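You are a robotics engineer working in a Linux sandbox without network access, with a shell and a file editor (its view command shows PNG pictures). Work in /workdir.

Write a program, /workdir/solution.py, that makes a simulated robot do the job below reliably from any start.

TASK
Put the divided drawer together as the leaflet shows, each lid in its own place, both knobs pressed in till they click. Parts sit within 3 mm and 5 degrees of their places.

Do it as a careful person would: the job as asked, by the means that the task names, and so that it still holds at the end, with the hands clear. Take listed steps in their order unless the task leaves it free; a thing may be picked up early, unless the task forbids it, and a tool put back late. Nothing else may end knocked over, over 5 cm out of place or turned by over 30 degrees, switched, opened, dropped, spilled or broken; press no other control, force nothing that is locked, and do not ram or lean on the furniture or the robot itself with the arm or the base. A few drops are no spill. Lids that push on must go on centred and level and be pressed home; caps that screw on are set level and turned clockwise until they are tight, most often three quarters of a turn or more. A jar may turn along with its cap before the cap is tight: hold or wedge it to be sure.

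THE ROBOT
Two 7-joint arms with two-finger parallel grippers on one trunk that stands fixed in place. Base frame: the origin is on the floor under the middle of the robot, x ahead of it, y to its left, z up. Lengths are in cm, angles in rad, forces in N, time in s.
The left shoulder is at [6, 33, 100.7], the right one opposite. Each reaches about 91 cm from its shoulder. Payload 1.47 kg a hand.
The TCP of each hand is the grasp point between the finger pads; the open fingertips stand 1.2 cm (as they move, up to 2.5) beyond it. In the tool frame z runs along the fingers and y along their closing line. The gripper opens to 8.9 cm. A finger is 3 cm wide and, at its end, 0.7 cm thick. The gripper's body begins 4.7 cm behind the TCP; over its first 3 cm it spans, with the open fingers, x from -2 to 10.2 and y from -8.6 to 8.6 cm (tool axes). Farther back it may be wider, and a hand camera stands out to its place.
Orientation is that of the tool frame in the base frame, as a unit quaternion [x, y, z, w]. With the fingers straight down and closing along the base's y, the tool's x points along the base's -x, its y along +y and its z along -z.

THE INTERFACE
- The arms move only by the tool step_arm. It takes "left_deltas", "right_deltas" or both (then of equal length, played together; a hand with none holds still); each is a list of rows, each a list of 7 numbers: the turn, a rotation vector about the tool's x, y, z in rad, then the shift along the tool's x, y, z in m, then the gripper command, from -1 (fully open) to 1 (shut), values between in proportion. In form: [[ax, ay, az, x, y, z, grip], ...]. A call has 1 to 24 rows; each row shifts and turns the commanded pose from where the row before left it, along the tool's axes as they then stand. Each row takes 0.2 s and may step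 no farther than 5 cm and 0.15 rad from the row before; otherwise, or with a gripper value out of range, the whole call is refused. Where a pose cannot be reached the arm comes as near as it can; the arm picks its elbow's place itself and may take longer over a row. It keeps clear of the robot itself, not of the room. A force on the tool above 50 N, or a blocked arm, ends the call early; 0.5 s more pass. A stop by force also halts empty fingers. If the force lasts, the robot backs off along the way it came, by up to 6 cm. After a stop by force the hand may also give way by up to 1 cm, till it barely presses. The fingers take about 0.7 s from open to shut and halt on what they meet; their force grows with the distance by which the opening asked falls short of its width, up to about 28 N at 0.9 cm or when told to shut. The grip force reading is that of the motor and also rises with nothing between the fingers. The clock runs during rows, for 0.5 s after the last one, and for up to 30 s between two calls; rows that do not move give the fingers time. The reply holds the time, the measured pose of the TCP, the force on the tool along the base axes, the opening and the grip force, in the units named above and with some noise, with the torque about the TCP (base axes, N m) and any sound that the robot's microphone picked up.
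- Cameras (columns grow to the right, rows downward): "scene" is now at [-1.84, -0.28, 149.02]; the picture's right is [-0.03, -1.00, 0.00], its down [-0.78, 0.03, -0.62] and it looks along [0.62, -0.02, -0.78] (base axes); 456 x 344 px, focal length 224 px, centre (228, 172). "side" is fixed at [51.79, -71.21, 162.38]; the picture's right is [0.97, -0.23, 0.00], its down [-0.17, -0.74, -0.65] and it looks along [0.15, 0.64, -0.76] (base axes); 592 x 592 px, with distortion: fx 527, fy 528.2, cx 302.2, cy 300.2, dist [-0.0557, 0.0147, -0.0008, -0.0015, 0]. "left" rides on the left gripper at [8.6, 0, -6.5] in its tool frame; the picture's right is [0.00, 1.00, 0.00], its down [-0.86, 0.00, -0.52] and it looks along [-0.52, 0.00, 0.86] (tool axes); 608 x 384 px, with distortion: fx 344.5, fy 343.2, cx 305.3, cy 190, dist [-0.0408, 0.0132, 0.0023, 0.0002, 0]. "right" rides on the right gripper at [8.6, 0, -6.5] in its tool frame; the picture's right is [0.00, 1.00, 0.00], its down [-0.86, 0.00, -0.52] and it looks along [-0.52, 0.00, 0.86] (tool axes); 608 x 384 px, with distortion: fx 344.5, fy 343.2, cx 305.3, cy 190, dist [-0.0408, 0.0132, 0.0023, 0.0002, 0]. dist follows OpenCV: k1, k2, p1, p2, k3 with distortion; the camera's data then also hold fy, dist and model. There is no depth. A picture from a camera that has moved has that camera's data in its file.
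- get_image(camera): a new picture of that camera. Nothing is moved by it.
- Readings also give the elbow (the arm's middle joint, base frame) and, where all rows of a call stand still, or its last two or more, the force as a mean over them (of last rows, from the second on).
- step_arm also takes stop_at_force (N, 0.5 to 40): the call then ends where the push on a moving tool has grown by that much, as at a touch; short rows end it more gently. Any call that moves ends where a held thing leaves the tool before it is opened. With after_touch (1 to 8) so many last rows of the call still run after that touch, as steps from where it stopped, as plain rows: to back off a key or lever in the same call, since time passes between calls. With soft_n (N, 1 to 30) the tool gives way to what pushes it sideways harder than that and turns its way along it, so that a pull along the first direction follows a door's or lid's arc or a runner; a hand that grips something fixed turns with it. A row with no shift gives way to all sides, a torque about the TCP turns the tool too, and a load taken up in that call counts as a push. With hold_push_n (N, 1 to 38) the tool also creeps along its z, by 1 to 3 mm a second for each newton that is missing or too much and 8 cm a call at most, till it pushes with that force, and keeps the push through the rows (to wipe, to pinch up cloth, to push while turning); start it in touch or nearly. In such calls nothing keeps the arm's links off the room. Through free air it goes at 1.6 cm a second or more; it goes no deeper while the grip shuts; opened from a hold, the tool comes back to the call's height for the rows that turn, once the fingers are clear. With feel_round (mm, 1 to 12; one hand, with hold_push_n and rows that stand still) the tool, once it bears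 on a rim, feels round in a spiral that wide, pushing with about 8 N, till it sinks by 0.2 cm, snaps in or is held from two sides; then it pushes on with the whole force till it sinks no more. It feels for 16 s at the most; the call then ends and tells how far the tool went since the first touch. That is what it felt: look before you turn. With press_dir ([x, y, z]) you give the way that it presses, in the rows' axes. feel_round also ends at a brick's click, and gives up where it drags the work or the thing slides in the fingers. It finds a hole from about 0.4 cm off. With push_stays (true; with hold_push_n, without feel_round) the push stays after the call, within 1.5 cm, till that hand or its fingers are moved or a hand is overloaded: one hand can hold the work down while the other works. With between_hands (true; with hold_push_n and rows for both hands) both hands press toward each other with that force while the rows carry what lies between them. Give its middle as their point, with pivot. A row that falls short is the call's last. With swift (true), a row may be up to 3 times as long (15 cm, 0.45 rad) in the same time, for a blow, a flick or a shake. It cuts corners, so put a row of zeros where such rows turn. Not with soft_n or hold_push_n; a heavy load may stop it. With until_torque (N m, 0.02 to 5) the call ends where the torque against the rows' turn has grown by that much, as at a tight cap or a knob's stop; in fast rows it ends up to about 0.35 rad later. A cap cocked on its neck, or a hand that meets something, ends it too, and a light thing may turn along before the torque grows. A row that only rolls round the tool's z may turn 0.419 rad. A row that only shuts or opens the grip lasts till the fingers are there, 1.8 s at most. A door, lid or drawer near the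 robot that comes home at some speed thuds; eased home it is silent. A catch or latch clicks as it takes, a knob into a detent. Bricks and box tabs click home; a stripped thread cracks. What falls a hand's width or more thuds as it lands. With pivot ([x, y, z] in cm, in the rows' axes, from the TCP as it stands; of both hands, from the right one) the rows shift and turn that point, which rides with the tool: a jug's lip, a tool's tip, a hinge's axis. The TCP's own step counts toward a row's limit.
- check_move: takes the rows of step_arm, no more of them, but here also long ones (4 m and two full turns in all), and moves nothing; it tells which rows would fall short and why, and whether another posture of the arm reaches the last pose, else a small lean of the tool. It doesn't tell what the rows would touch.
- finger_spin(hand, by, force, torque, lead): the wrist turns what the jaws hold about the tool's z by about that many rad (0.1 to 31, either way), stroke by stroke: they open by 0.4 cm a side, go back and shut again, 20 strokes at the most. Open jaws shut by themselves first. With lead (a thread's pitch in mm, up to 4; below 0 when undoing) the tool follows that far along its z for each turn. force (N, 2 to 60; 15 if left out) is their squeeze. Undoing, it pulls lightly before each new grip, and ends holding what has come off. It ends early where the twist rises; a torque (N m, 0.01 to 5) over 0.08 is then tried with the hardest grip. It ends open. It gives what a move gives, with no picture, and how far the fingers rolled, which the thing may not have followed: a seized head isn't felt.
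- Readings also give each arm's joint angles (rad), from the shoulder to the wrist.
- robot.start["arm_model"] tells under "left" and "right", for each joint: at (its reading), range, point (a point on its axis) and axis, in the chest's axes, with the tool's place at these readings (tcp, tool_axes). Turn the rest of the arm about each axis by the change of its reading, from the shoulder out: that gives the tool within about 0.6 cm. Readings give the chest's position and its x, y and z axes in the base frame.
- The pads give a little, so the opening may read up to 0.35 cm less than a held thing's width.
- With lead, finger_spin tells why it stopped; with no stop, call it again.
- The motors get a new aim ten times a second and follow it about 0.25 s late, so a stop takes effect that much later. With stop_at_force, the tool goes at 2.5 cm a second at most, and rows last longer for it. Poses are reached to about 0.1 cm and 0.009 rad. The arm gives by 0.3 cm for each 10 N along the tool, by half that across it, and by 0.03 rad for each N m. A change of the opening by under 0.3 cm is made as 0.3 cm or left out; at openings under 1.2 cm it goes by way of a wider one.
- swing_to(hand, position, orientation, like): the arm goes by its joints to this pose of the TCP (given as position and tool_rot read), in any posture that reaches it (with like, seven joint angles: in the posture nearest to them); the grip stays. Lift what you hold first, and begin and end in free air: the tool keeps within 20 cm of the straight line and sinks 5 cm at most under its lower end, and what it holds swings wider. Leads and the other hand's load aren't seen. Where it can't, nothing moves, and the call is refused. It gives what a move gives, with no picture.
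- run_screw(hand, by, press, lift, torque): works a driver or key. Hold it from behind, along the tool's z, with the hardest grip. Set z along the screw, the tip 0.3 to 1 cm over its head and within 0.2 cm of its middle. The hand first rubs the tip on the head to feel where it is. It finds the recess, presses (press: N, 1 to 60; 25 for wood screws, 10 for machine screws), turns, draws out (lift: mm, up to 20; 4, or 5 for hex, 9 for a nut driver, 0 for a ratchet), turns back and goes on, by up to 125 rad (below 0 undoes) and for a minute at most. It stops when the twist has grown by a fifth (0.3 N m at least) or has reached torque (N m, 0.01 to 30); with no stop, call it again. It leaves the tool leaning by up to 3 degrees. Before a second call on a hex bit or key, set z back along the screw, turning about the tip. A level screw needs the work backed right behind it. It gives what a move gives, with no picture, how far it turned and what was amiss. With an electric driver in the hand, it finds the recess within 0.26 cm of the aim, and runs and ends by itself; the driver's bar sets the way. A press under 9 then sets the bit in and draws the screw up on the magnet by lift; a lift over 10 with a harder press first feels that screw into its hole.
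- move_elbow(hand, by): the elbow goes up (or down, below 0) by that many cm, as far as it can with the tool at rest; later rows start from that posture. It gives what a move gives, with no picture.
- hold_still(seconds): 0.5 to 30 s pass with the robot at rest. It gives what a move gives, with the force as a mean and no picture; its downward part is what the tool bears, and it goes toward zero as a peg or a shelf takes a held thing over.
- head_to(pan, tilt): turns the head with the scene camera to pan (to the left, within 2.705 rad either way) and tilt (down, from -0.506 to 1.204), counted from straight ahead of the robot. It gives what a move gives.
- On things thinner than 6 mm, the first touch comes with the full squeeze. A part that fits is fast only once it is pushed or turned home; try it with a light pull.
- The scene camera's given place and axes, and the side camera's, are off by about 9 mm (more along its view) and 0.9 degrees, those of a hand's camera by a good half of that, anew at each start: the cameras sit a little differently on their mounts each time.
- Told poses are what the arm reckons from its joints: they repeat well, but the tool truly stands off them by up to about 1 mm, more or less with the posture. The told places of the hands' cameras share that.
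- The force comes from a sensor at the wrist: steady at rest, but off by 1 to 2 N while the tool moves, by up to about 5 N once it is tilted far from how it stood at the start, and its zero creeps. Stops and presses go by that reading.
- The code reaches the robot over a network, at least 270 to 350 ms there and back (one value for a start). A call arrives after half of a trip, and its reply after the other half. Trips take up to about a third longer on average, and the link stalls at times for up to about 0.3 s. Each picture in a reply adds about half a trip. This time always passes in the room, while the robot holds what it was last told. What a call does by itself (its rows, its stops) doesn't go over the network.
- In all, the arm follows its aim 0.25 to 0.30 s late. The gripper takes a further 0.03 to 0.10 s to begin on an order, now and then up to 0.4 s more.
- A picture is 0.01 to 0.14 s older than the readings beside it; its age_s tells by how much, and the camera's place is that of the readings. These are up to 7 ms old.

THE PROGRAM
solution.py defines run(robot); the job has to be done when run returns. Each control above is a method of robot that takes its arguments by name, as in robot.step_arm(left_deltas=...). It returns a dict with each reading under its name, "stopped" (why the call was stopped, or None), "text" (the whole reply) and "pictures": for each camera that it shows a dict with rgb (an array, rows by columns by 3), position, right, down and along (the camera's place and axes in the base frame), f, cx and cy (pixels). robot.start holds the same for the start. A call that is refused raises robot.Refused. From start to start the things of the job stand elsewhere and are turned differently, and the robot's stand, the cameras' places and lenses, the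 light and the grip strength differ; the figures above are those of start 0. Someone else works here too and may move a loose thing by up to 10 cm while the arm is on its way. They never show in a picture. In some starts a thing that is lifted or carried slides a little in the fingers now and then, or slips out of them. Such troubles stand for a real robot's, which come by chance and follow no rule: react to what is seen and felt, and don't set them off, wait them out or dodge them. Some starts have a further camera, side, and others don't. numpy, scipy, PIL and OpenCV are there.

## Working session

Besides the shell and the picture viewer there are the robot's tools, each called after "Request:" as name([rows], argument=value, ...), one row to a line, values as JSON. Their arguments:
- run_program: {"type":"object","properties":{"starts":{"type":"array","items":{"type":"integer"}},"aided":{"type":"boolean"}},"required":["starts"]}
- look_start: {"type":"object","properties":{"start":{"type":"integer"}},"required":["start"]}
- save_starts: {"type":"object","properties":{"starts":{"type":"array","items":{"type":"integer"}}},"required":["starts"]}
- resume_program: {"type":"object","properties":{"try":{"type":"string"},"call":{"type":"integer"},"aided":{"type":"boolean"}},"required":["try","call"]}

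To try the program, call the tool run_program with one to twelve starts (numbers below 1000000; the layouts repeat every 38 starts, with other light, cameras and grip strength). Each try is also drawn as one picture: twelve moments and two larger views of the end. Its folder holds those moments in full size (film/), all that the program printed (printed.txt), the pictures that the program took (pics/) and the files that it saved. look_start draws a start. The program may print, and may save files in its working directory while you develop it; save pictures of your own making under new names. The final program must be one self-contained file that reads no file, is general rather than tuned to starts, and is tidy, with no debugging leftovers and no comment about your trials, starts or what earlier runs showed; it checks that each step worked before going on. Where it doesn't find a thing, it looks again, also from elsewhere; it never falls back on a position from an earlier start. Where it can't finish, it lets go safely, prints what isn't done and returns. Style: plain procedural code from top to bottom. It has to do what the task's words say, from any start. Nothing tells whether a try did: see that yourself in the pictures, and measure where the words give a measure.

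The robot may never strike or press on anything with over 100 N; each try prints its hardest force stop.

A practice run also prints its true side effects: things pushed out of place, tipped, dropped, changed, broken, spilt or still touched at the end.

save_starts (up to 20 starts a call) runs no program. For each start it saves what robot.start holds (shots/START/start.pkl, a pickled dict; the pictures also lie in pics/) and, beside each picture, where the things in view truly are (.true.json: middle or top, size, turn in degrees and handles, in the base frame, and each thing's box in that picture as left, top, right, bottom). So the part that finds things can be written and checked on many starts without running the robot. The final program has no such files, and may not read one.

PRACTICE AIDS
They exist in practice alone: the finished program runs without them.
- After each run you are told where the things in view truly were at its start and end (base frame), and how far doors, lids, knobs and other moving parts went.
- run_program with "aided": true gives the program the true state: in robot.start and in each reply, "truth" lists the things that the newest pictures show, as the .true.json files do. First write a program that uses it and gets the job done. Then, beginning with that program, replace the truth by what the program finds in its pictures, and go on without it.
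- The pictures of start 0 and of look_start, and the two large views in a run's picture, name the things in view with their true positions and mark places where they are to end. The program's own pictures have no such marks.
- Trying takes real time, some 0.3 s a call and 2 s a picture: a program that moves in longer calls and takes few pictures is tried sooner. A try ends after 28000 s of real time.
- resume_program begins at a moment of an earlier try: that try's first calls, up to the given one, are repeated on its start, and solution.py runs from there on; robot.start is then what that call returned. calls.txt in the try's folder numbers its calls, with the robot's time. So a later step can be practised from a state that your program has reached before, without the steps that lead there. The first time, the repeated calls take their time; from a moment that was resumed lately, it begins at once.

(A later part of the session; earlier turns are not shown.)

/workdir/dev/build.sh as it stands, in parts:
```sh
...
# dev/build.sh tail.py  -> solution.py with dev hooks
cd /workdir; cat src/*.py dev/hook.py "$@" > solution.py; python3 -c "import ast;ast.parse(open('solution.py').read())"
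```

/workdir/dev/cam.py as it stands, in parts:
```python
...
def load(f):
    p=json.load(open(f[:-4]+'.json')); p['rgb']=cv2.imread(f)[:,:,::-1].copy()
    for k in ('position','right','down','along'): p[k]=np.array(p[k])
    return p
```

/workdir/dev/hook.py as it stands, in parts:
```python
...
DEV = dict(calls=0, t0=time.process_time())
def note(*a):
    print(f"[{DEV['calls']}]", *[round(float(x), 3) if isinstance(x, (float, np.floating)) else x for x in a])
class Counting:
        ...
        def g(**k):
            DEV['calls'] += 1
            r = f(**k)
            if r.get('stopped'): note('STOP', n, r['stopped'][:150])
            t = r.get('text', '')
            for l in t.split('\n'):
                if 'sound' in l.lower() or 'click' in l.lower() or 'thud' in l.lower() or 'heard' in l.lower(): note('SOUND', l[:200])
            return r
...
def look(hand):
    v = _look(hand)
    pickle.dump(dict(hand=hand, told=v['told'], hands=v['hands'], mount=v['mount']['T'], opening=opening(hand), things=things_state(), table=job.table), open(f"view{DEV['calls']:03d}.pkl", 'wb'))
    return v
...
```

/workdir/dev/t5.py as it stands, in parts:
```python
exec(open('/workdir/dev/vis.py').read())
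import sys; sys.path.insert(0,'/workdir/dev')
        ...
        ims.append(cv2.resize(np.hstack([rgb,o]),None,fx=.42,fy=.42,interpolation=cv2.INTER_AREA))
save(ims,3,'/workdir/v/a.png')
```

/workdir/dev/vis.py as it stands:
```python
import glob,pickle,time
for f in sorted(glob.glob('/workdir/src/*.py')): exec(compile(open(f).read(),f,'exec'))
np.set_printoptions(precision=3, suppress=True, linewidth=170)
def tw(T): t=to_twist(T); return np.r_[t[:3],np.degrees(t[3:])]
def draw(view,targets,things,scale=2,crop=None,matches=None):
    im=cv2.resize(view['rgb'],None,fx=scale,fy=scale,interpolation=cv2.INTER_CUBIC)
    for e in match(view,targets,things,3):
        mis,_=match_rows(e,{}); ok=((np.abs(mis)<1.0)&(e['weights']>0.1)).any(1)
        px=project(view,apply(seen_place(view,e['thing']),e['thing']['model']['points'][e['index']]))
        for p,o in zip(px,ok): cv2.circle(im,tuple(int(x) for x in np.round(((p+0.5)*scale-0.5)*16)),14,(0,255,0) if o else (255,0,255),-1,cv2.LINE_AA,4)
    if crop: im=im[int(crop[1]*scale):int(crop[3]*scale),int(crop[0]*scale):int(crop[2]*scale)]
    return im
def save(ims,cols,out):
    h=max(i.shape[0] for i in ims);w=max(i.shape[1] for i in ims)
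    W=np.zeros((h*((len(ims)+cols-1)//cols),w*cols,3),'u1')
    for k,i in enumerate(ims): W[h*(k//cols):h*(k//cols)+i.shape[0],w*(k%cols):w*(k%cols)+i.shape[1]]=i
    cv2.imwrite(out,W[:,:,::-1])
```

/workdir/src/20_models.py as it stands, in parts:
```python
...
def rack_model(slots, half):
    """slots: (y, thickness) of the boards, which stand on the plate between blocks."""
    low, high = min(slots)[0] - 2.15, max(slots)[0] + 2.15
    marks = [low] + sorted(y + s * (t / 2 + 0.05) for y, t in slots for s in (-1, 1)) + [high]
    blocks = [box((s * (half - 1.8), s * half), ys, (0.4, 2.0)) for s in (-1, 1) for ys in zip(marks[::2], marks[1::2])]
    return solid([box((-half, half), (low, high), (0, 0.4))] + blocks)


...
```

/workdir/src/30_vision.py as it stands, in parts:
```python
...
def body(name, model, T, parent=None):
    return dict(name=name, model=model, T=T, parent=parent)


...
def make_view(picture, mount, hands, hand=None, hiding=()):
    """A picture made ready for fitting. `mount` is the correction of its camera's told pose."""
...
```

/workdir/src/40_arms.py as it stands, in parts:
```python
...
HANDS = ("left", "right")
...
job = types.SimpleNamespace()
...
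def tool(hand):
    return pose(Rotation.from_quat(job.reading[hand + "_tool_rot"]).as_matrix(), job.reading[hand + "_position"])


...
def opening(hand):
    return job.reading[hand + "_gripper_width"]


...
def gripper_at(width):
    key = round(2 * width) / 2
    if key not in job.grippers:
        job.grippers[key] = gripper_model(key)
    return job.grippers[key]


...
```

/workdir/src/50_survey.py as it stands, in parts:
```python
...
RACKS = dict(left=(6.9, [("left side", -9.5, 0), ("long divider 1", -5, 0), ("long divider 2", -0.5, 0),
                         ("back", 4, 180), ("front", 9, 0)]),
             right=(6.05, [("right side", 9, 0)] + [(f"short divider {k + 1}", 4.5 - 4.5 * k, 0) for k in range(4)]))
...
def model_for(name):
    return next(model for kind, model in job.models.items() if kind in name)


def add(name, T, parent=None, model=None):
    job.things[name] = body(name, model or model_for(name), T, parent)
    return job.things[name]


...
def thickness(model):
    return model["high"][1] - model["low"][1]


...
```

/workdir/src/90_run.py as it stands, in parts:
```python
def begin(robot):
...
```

Request:
run_program(starts=[16,12])

```text
start 16: the program ran to its end; ended at 112 s after 42 calls; force stops 0; side effects: none; picture: runs/008_start16/film.png
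truly, at the start (base frame, cm): drawer bottom middle [74.9, 14.1, 74.5], turned -103.0 degrees; left drawer side middle [72.7, 38.5, 78.1], turned -90.0 degrees; right drawer side middle [75.7, -6.5, 78.1], turned -90.0 degrees; drawer back middle [72.0, 52.0, 77.6], turned 0.0 degrees; oak drawer front middle [72.0, 57.0, 78.1], turned 0.0 degrees; long divider middle [72.0, 47.5, 76.6], turned 0.0 degrees; long divider middle [72.0, 43.0, 76.6], turned 0.0 degrees; short divider middle [75.0, -11.0, 76.6], turned 0.0 degrees; short divider middle [75.0, -15.5, 76.6], turned 0.0 degrees; short divider middle [75.0, -20.0, 76.6], turned 0.0 degrees; short divider middle [75.0, -24.5, 76.6], turned 0.0 degrees; walnut lid middle [64.7, -33.4, 75.3], turned 112.0 degrees; maple lid middle [78.6, -37.5, 75.3], turned 55.0 degrees; cherry lid middle [59.3, 28.0, 75.3], turned -178.0 degrees; walnut knob middle [58.1, 2.1, 76.9], turned -90.0 degrees; walnut knob middle [58.1, -3.1, 76.9], turned -90.0 degrees
truly, at the end (base frame, cm): drawer bottom middle [74.9, 14.1, 74.5], turned -103.0 degrees; left drawer side middle [72.7, 38.5, 78.1], turned -90.0 degrees; right drawer side middle [75.7, -6.5, 78.1], turned -90.0 degrees; drawer back middle [72.0, 52.0, 77.6], turned 0.0 degrees; oak drawer front middle [72.0, 57.0, 78.1], turned 0.0 degrees; long divider middle [72.0, 47.5, 76.6], turned 0.0 degrees; long divider middle [72.0, 43.0, 76.6], turned 0.0 degrees; short divider middle [75.0, -11.0, 76.6], turned 0.0 degrees; short divider middle [75.0, -15.5, 76.6], turned 0.0 degrees; short divider middle [75.0, -20.0, 76.6], turned 0.0 degrees; short divider middle [75.0, -24.5, 76.6], turned 0.0 degrees; walnut lid middle [64.7, -33.4, 75.3], turned 112.0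 degrees; maple lid middle [78.6, -37.5, 75.3], turned 55.0 degrees; cherry lid middle [59.3, 28.0, 75.3], turned -178.0 degrees; walnut knob middle [58.1, 2.1, 76.9], turned -90.0 degrees; walnut knob middle [58.1, -3.1, 76.9], turned -90.0 degrees
 77.02 ] 0.49 71
[37] spot bottom 0.44 [ 65.289 -55.977  73.988  -0.003  -0.003 -89.515] 0.21 227
[37] spot bottom 0.42 [ 69.644 -55.896  73.988  -0.004   0.004  90.034] 0.25 263
[37] spot lid 0.54 [ 64.793 -50.304  73.985  -0.002  -0.003  -1.648] 0.65 52
[37] spot lid 0.47 [ 59.585 -50.312  73.988  -0.001   0.001  -0.046] 0.6 45
[37] spot lid 0.42 [ 70.268 -50.316  73.988  -0.001   0.     -0.245] 0.43 67
[37] spot lid 0.39 [ 66.856 -52.253  73.988   0.001   0.001  85.623] 0.43 51
[40] spot bottom 0.98 [ 74.815  14.353  74.01    0.05    0.01  -12.948] 0.93 279
[40] spot lid 0.41 [57.962  1.741 73.988 -0.001 -0.001 23.205] 0.31 36
[40] spot lid 0.41 [95.525 -7.883 73.988  0.     0.    76.738] 0.44 43
[40] spot lid 0.26 [58.872 -3.025 73.986 -0.002 -0.005 26.003] 0.24 34
[40] spot lid 0.23 [82.888 23.338 73.988 -0.002 -0.004 69.286] 0.33 57
[42] spot lid 1.0 [59.147 28.193 73.966 -0.019 -0.014  2.178] 0.93 70
[42] colour [1.517 1.038 0.834]
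[42] spot lid 0.68 [93.207 30.011 73.988  0.001  0.    21.213] 0.51 43
[42] spot lid 0.38 [59.99   1.972 73.988  0.003  0.002 90.057] 0.63 49
[42] spot lid 0.34 [59.568 31.711 73.987 -0.    -0.001 77.609] 0.21 34
[42]     left rack [71.918 48.014 73.843  0.134  0.112 -0.047] -1
[42]     left side [71.915 38.482 74.426 -0.033  0.112 -0.031] 0.93
[42]     long divider 1 [71.924 43.007 74.433  0.101  0.112 -0.044] 0.86
[42]     long divider 2 [71.923 47.514 74.445  0.29   0.112 -0.039] 0.84
[42]     back [ 71.914  52.023  74.457   0.176  -0.568 179.947] 0.86
[42]     front [71.921 57.037 74.452  0.494  0.112 -0.071] 0.95
[42]     right rack [ 75.037 -15.521  74.132   0.155  -0.078   0.157] -1
[42]     right side [75.001 -6.492 74.755  0.442 -0.078  0.157] 0.85
[42]     short divider 1 [ 75.031 -11.001  74.746   0.611  -0.078   0.193] 0.87
[42]     short divider 2 [ 75.033 -15.521  74.736   0.192  -0.078   0.179] 0.85
[42]     short divider 3 [ 75.057 -20.026  74.724  -0.049  -0.079   0.14 ] 0.89
[42]     short divider 4 [ 75.058 -24.575  74.699  -0.768  -0.08    0.117] 0.92
[42]     leaflet [94.194 10.448 75.69   0.123 -0.116  4.235] -1
[42]     holder [59.096 -0.583 74.013  0.04  -0.061  0.179] -1
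[42]     maple lid [ 78.809 -37.561  73.987  -0.004   0.002  55.342] -1
[42]     walnut lid [ 64.835 -33.45   73.98    0.004  -0.007  21.736] -1
[42]     bottom [ 74.815  14.353  74.01    0.05    0.01  -12.948] -1
[42]     cherry lid [59.147 28.193 73.966 -0.019 -0.014  2.178] -1
[42] CHECKPOINT survey cpu 19.839 robot time 111.5

start 12: the program ran to its end; ended at 126 s after 50 calls; force stops 0; side effects: none; picture: runs/008_start12/film.png
truly, at the start (base frame, cm): drawer bottom middle [54.3, 15.6, 74.5], turned 6.0 degrees; left drawer side middle [47.7, 28.5, 78.1], turned -90.0 degrees; right drawer side middle [50.7, -16.5, 78.1], turned -90.0 degrees; drawer back middle [47.0, 42.0, 77.6], turned 0.0 degrees; oak drawer front middle [47.0, 47.0, 78.1], turned 0.0 degrees; long divider middle [47.0, 37.5, 76.6], turned 0.0 degrees; long divider middle [47.0, 33.0, 76.6], turned 0.0 degrees; short divider middle [50.0, -21.0, 76.6], turned 0.0 degrees; short divider middle [50.0, -25.5, 76.6], turned 0.0 degrees; short divider middle [50.0, -30.0, 76.6], turned 0.0 degrees; short divider middle [50.0, -34.5, 76.6], turned 0.0 degrees; walnut lid middle [35.5, -25.6, 75.3], turned 115.0 degrees; maple lid middle [35.7, -39.1, 75.3], turned 173.0 degrees; cherry lid middle [45.9, -47.2, 75.3], turned 149.0 degrees; walnut knob middle [33.1, -7.9, 76.9], turned -90.0 degrees; walnut knob middle [33.1, -13.1, 76.9], turned -90.0 degrees
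truly, at the end (base frame, cm): drawer bottom middle [54.3, 15.6, 74.5], turned 6.0 degrees; left drawer side middle [47.7, 28.5, 78.1], turned -90.0 degrees; right drawer side middle [50.7, -16.5, 78.1], turned -90.0 degrees; drawer back middle [47.0, 42.0, 77.6], turned 0.0 degrees; oak drawer front middle [47.0, 47.0, 78.1], turned 0.0 degrees; long divider middle [47.0, 37.5, 76.6], turned 0.0 degrees; long divider middle [47.0, 33.0, 76.6], turned 0.0 degrees; short divider middle [50.0, -21.0, 76.6], turned 0.0 degrees; short divider middle [50.0, -25.5, 76.6], turned 0.0 degrees; short divider middle [50.0, -30.0, 76.6], turned 0.0 degrees; short divider middle [50.0, -34.5, 76.6], turned 0.0 degrees; walnut lid middle [35.5, -25.6, 75.3], turned 115.0 degrees; maple lid middle [35.7, -39.1, 75.3], turned 173.0 degrees; cherry lid middle [45.9, -47.2, 75.3], turned 149.0 degrees; walnut knob middle [33.1, -7.9, 76.9], turned -90.0 degrees; walnut knob middle [33.1, -13.1, 76.9], turned -90.0 degrees
56.294  9.975 74.458 -0.    -0.002  9.301] 0.39 69
[42] spot bottom 1.0 [ 54.249  15.363  74.55    0.1     0.054 -84.201] 0.78 322
[42] spot lid 0.62 [23.124  4.564 74.457  0.001 -0.    86.964] 0.67 48
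[42] spot lid 0.59 [23.163  1.232 74.457 -0.     0.    16.105] 0.35 40
[42] spot lid 0.29 [43.993  8.474 74.456  0.    -0.    15.005] 0.33 54
[42] spot lid 0.18 [28.303 -9.289 74.456  0.001 -0.001 74.283] 0.28 40
[44] spot lid 0.45 [34.804 -8.658 74.457  0.    -0.    36.453] 0.15 65
[44] spot lid 0.1 [23.667  7.846 74.457  0.001  0.    16.658] 0.07 69
[46] spot lid 0.04 [51.398 -5.049 74.457 -0.    -0.    74.779] 0.0 37
[48] spot lid 0.47 [34.105 48.353 74.457  0.002  0.001  0.67 ] 0.53 49
[48] spot lid 0.32 [37.815 48.352 74.457  0.003 -0.    -0.363] 0.47 45
[48] spot lid 0.06 [28.268 20.471 74.457 -0.     0.    75.134] 0.03 39
[50] spot lid 0.79 [67.87  73.809 74.455 -0.007 -0.    -0.242] 0.71 58
[50] colour [0.304 0.206 0.135]
[50] spot lid 0.73 [62.688 73.794 74.455 -0.008  0.002 -0.516] 0.45 69
[50] spot lid 0.71 [51.719 73.823 74.456 -0.006  0.001  0.033] 0.58 69
[50] spot lid 0.62 [57.182 73.819 74.455 -0.005 -0.002  0.221] 0.52 69
[50]     left rack [47.231 37.825 74.753  0.045  0.014 -0.097] -1
[50]     left side [47.216 28.292 75.354 -0.097  0.015 -0.097] 0.82
[50]     long divider 1 [47.234 32.819 75.354 -0.049  0.014 -0.125] 0.76
[50]     long divider 2 [47.233 37.317 75.352 -0.163  0.015 -0.099] 0.66
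[50]     back [ 47.231  41.846  75.355   0.022  -0.182 179.915] 0.8
[50]     front [47.237 46.847 75.351  0.148  0.014 -0.083] 0.89
[50]     right rack [ 50.014 -25.548  74.161   0.01   -0.064   0.125] -1
[50]     right side [ 49.996 -16.531  74.765   0.126  -0.064   0.107] 0.89
[50]     short divider 1 [ 50.009 -21.033  74.757   0.201  -0.064   0.132] 0.91
[50]     short divider 2 [ 50.012 -25.529  74.765   0.239  -0.064   0.154] 0.88
[50]     short divider 3 [ 50.028 -30.059  74.763  -0.293  -0.064   0.118] 0.87
[50]     short divider 4 [ 50.023 -34.587  74.753  -0.65   -0.065   0.115] 0.83
[50]     leaflet [69.416  3.836 75.24   0.028  0.303  2.734] -1
[50]     holder [ 34.115 -10.783  74.457   0.001  -0.026  -0.111] -1
[50]     cherry lid [ 45.942 -47.068  74.452   0.009  -0.002  58.706] -1
[50]     maple lid [ 35.759 -39.03   74.446   0.004  -0.006  83.003] -1
[50]     bottom [ 54.249  15.363  74.55    0.1     0.054 -84.201] -1
[50]     walnut lid [67.87  73.809 74.455 -0.007 -0.    -0.242] -1
[50] CHECKPOINT survey cpu 23.584 robot time 125.5
```

```bash
cd /workdir; for r in 008_start16 008_start12; do grep -v "spot" runs/$r/printed.txt | head -34 | cut -c1-220; done
```

```text
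[6] rack left 0.847 [73.012 48.112 73.46   0.244  0.021  0.09 ] [0.78 0.78 0.81 0.73 0.71]
[9] rack right 0.826 [ 74.737 -16.491  73.364   0.112   0.085   0.047] [0.75 0.74 0.72 0.73 0.69]
[12] leaflet 0.972 [94.194 10.448 75.69   0.123 -0.116  4.235] 0.991
[14] cal left 0.853 [ 0.127  0.062  0.08   0.082 -0.198 -0.053] 0.891
[16] cal left 0.752 [ 1.039  0.82  -0.119  0.072  0.129  0.138] 0.87
[18] cal left 0.643 [ 0.164 -0.053 -0.49   0.23  -0.12  -0.02 ] 0.834
[20] cal left 0.782 [-0.96   0.493 -0.195 -0.035 -0.115 -0.022] 0.859
[22] cal left 0.77 [ 0.738  0.462  0.235  0.138 -0.22   0.076] 0.857
[22] mount left [ 0.018  1.029 -0.467  0.018 -0.111  0.142] [0.016 0.016 0.024 0.033 0.028 0.072] [71.918 48.014 73.843  0.134  0.112 -0.047] [np.float64(0.93), np.float64(0.86), np.float64(0.84), np.float64(0.86), np.fl
[22]   err [-0.036 -0.    -0.008 -0.008 -0.077 -0.047]
[22]   err [0.024 0.011 0.015 0.    0.053 0.086]
[22]   err [ 0.007  0.002 -0.008  0.049 -0.014 -0.017]
[22]   err [ 0.012 -0.013  0.018 -0.001  0.05  -0.004]
[22]   err [ 0.009  0.013 -0.008 -0.001 -0.003  0.032]
[25] cal right 0.901 [ 0.374  0.119  0.224 -0.146 -0.583 -0.05 ] 0.792
[27] cal right 0.737 [-0.818  0.418  0.474  0.155 -0.735 -0.057] 0.845
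[29] cal right 0.728 [ 0.39  -0.191  0.437  0.075 -0.662 -0.055] 0.803
[31] cal right 0.828 [ 0.111 -1.139  0.006  0.306 -0.21   0.018] 0.863
[33] cal right 0.876 [-0.004  0.687 -0.154 -0.057 -0.672  0.097] 0.825
[33] mount right [-0.53  -0.328 -0.443  0.228 -0.572 -0.126] [0.026 0.023 0.028 0.046 0.046 0.122] [ 75.037 -15.521  74.132   0.155  -0.078   0.157] [np.float64(0.85), np.float64(0.87), np.float64(0.85), np.float64(0.89)
[33]   err [ 0.011  0.005  0.01  -0.024  0.016 -0.001]
[33]   err [-0.002 -0.003  0.004  0.012 -0.002  0.001]
[33]   err [ 0.007 -0.006 -0.002  0.025 -0.004 -0.026]
[33]   err [-0.005  0.006 -0.012  0.015  0.011 -0.003]
[33]   err [-0.024  0.013 -0.02  -0.043 -0.023  0.064]
[35] colour [1.785 1.767 1.639]
[35] colour [0.948 0.747 0.599]
[42] colour [1.517 1.038 0.834]
[42]     left rack [71.918 48.014 73.843  0.134  0.112 -0.047] -1
[42]     left side [71.915 38.482 74.426 -0.033  0.112 -0.031] 0.93
[42]     long divider 1 [71.924 43.007 74.433  0.101  0.112 -0.044] 0.86
[42]     long divider 2 [71.923 47.514 74.445  0.29   0.112 -0.039] 0.84
[42]     back [ 71.914  52.023  74.457   0.176  -0.568 179.947] 0.86
[42]     front [71.921 57.037 74.452  0.494  0.112 -0.071] 0.95
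[6] rack left 0.845 [47.683 38.075 73.669  0.377 -0.107  0.323] [0.86 0.89 0.69 0.76 0.9 ]
[9] rack right 0.915 [ 50.196 -25.238  73.248  -0.017  -0.07    0.007] [0.84 0.87 0.88 0.92 0.99]
[12] leaflet 0.98 [69.416  3.836 75.24   0.028  0.303  2.734] 0.986
[14] cal left 0.763 [ 0.636  0.614 -0.126  0.352  0.308 -0.014] 0.891
[16] cal left 0.696 [ 0.154 -0.058 -0.323  0.133 -0.181 -0.174] 0.804
[18] cal left 0.691 [ 0.7    0.734 -0.006 -0.354  0.074 -0.061] 0.603
[20] cal left 0.795 [ 0.167  0.62  -0.093 -0.149 -0.339  0.054] 0.598
[22] cal left 0.832 [ 0.579  0.255 -0.11   0.261  0.031 -0.037] 0.806
[22] mount left [ 0.31   0.82  -1.179 -0.011  0.165  0.384] [0.018 0.018 0.061 0.033 0.041 0.151] [47.231 37.825 74.753  0.045  0.014 -0.097] [np.float64(0.82), np.float64(0.76), np.float64(0.66), np.float64(0.8), np.flo
[22]   err [-0.016  0.128  0.063 -0.142 -0.008 -0.021]
[22]   err [-0.079 -0.084 -0.019  0.094 -0.119 -0.032]
[22]   err [ 0.062  0.015 -0.002 -0.011  0.074  0.02 ]
[22]   err [ 0.026  0.039 -0.036 -0.052  0.006  0.024]
[22]   err [ 0.022 -0.097  0.003  0.034  0.036  0.012]
[25] cal right 0.933 [-0.079  0.21   0.048  0.251  0.203 -0.011] 0.872
[27] cal right 0.962 [ 0.379 -0.27  -0.102  0.251  0.149  0.065] 0.881
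[29] cal right 0.97 [-0.004 -0.226 -0.114  0.395  0.056  0.033] 0.83
[31] cal right 0.967 [-0.091  0.274  0.019  0.34   0.168  0.019] 0.835
[33] cal right 0.916 [0.078 0.335 0.02  0.186 0.166 0.022] 0.846
[33] mount right [ 0.227  0.287 -0.902  0.294  0.122 -0.07 ] [0.025 0.022 0.027 0.045 0.046 0.119] [ 50.014 -25.548  74.161   0.01   -0.064   0.125] [np.float64(0.89), np.float64(0.91), np.float64(0.88), np.float64(0.87)
[33]   err [ 0.004  0.011  0.003 -0.023  0.015 -0.014]
[33]   err [ 0.003  0.006 -0.001 -0.006  0.005  0.013]
[33]   err [ 0.008 -0.016  0.008  0.04   0.006 -0.005]
[33]   err [-0.     0.006 -0.008 -0.003  0.002 -0.013]
[33]   err [-0.008  0.004 -0.036 -0.03  -0.007  0.009]
[35] colour [1.594 0.957 0.64 ]
[35] colour [1.863 1.864 1.622]
[35] colour [1.028 0.883 0.802]
[39] colour [1.688 1.654 1.376]
[50] colour [0.304 0.206 0.135]
[50]     left rack [47.231 37.825 74.753  0.045  0.014 -0.097] -1
[50]     left side [47.216 28.292 75.354 -0.097  0.015 -0.097] 0.82
[50]     long divider 1 [47.234 32.819 75.354 -0.049  0.014 -0.125] 0.76
[50]     long divider 2 [47.233 37.317 75.352 -0.163  0.015 -0.099] 0.66
```

```bash
cd /workdir; python3 - <<'E'
p='dev/hook.py'; s=open(p).read()
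s=s.replace("""    print(f"[{DEV['calls']}]", *[round(float(x), 3) if isinstance(x, (float, np.floating)) else x for x in a])""","""    print(f"[{DEV['calls']}]", *[round(float(x), 3) if isinstance(x, (float, np.floating)) else np.array(x) if isinstance(x, list) else x for x in a], file=DEV.get('out') or open('log.txt', 'a'))""")
open(p,'w').write(s)
E
cat > dev/off.py <<'E'
import sys,glob,json,pickle,time
from PIL import Image
exec(open('/workdir/dev/vis.py').read())
exec(open('/workdir/dev/hook.py').read().replace("pickle.dump(dict(hand","(dict(hand"))
DEV['out']=sys.stdout
class R_: start={}; Refused=Exception
begin(R_())
def rundir(run): return glob.glob(f'/workdir/runs/{run}*')[0]
def views_in(run): return sorted(int(f.split('view')[-1][:-4]) for f in glob.glob(rundir(run)+'/view*.pkl'))
def set_hands(hands,op=None):
    r=dict(job.reading)
    for h,T in hands.items():
        r[h+'_position']=T[:3,3]; r[h+'_tool_rot']=Rotation.from_matrix(T[:3,:3]).as_quat(); r[h+'_gripper_width']=8.88
    if op: r[op[0]+'_gripper_width']=op[1]
    job.reading=r
def load_view(run,n,state=False):
    d=pickle.load(open(rundir(run)+f'/view{n:03d}.pkl','rb')); h=d['hand']
    f=rundir(run)+f'/pics/{n:03d}_{h}'
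    pic=json.load(open(f+'.json')); pic['rgb']=np.array(Image.open(f+'.png').convert('RGB'))
    set_hands(d['hands'],(h,d['opening']))
    if state:
        job.things={}; job.mounts[h]['T']=d['mount']; job.table=d['table']
        for name,(T,p) in d['things'].items():
            m=None
            if 'rack' in name:
                half,slots=RACKS[name.split()[0]]; m=rack_model([(y,thickness(model_for(k))) for k,y,_ in slots],half)
            add(name,T,p,m)
        for t in job.things.values():
            if t['parent'] and t['parent'] not in HANDS: t['parent']=job.things[t['parent']]
    return make_view(pic,job.mounts[h],d['hands'],h,[body('fingers',gripper_at(d['opening'])['fingers'],np.eye(4),h)])
def overlay(run,ns,cols=2,scale=1.2,out='/workdir/v/a.png'):
    ims=[]
    for n in ns:
        v=load_view(run,n,True); T=list(job.things.values()); im=draw(v,T,T,scale); cv2.putText(im,str(n),(4,16),0,.6,(255,255,0),2); ims.append(im)
    save(ims,cols,out)
E
cat runs/008_start12/pics/014_left.json | head -c 600; cat > dev/t6.py <<'E'
exec(open('/workdir/dev/off.py').read())
overlay('008_start12',[6,14,16,18,20,22,35,37,42],3,0.85)
E
python3 dev/t6.py
```

```text
cat: runs/008_start12/pics/014_left.json: No such file or directory
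Traceback (most recent call last):
  File "/workdir/dev/t6.py", line 2, in <module>
    overlay('008_start12',[6,14,16,18,20,22,35,37,42],3,0.85)
    ~~~~~~~^^^^^^^^^^^^^^^^^^^^^^^^^^^^^^^^^^^^^^^^^^^^^^^^^^
  File "<string>", line 34, in overlay
  File "<string>", line 19, in load_view
FileNotFoundError: [Errno 2] No such file or directory: '/workdir/runs/008_start12/pics/006_left.json'
```

View /workdir/v/a.png

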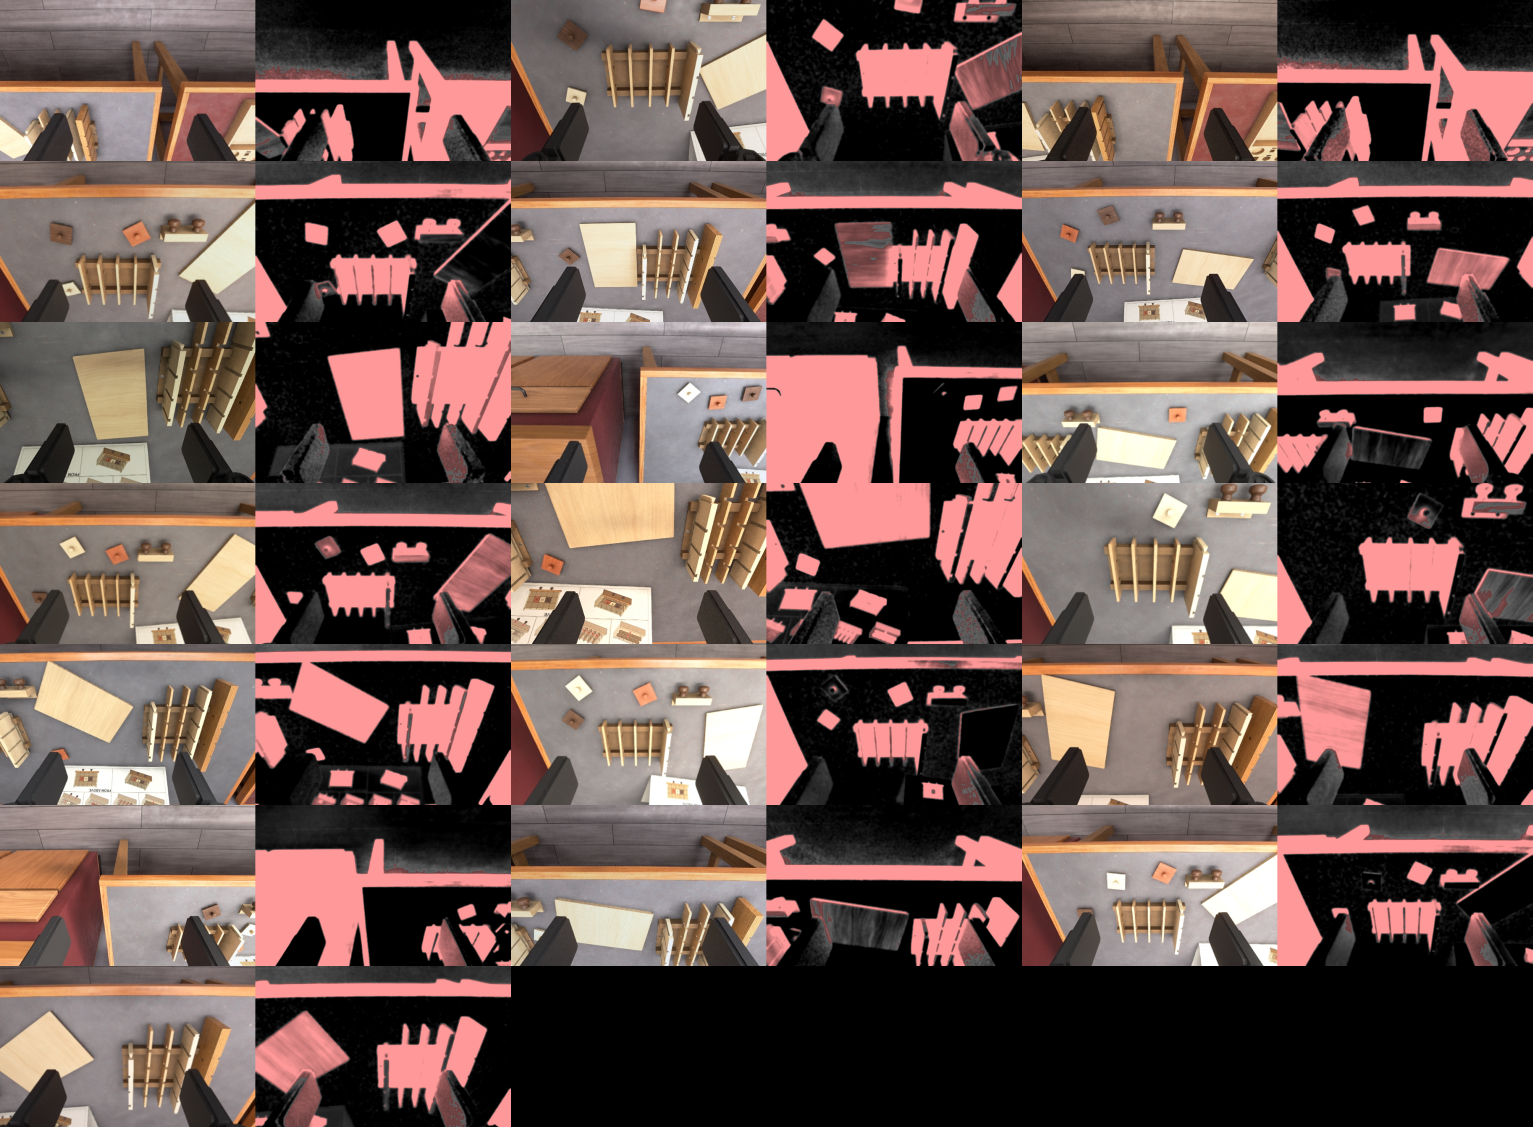

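```bash
cd /workdir; ls runs/008_start12/pics | grep png | tr '\n' ' '; ls runs/008_start12 | tr '\n' ' '; head -16 runs/008_start12/calls.txt | cut -c1-150; cat runs/008_start12/pics/$(ls runs/008_start12/pics | grep left.json | tail -1)
```

```text
000_left.png 000_right.png 000_scene.png 000_side.png 008_left.png 012_right.png 016_scene.png 019_left.png 022_left.png 024_left.png 027_left.png 030_left.png 034_right.png 037_right.png 039_right.png 042_right.png 045_right.png 047_right.png 050_right.png 054_right.png 058_left.png 061_left.png 063_left.png 066_left.png 068_left.png calls.txt ck_survey.pkl film film.png pics printed.txt solution.py view006.pkl view009.pkl view014.pkl view016.pkl view018.pkl view020.pkl view022.pkl view025.pkl view027.pkl view029.pkl view031.pkl view033.pkl view035.pkl view037.pkl view039.pkl view042.pkl view044.pkl view046.pkl view048.pkl view050.pkl 1 1.4 s step_arm
2 4.9 s swing_to
3 6.2 s step_arm
4 9.9 s swing_to
5 13.0 s step_arm
6 13.4 s get_image
7 17.3 s step_arm
8 20.4 s step_arm
9 20.7 s get_image
10 24.1 s step_arm
11 25.6 s head_to
12 26.0 s get_image
13 33.1 s step_arm
14 33.5 s get_image
15 38.2 s step_arm
16 38.5 s get_image
{"position": [47.21, 53.85, 116.85], "right": [0.0001, -1.0, -0.0047], "down": [-1.0, 0.0, -0.0029], "along": [0.0029, 0.0047, -1.0], "f": 344.5, "cx": 305.3, "cy": 190.0, "fy": 343.2, "dist": [-0.0408, 0.0132, 0.0023, 0.0002, 0], "model": "radial", "age_s": 0.098}
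```

```bash
cd /workdir; df -h . | tail -1; python3 - <<'E'
p='dev/off.py'; s=open(p).read()
s=s.replace("""    f=rundir(run)+f'/pics/{n:03d}_{h}'
""","""    f=[g[:-5] for g in sorted(glob.glob(rundir(run)+f'/pics/*_{h}.json')) if np.abs(np.array(json.load(open(g))['position'])-d['told'][:3,3]).max()<1e-3]
    f=f[min(len(f)-1,sum(1 for m in views_in(run) if m<n and len(f)>1 and np.abs(pickle.load(open(rundir(run)+f'/view{m:03d}.pkl','rb'))['told'][:3,3]-d['told'][:3,3]).max()<1e-3))]
""")
open(p,'w').write(s)
E
python3 dev/t6.py
```

```text
/dev/vda        252G  1.7G   80G   3% /
```

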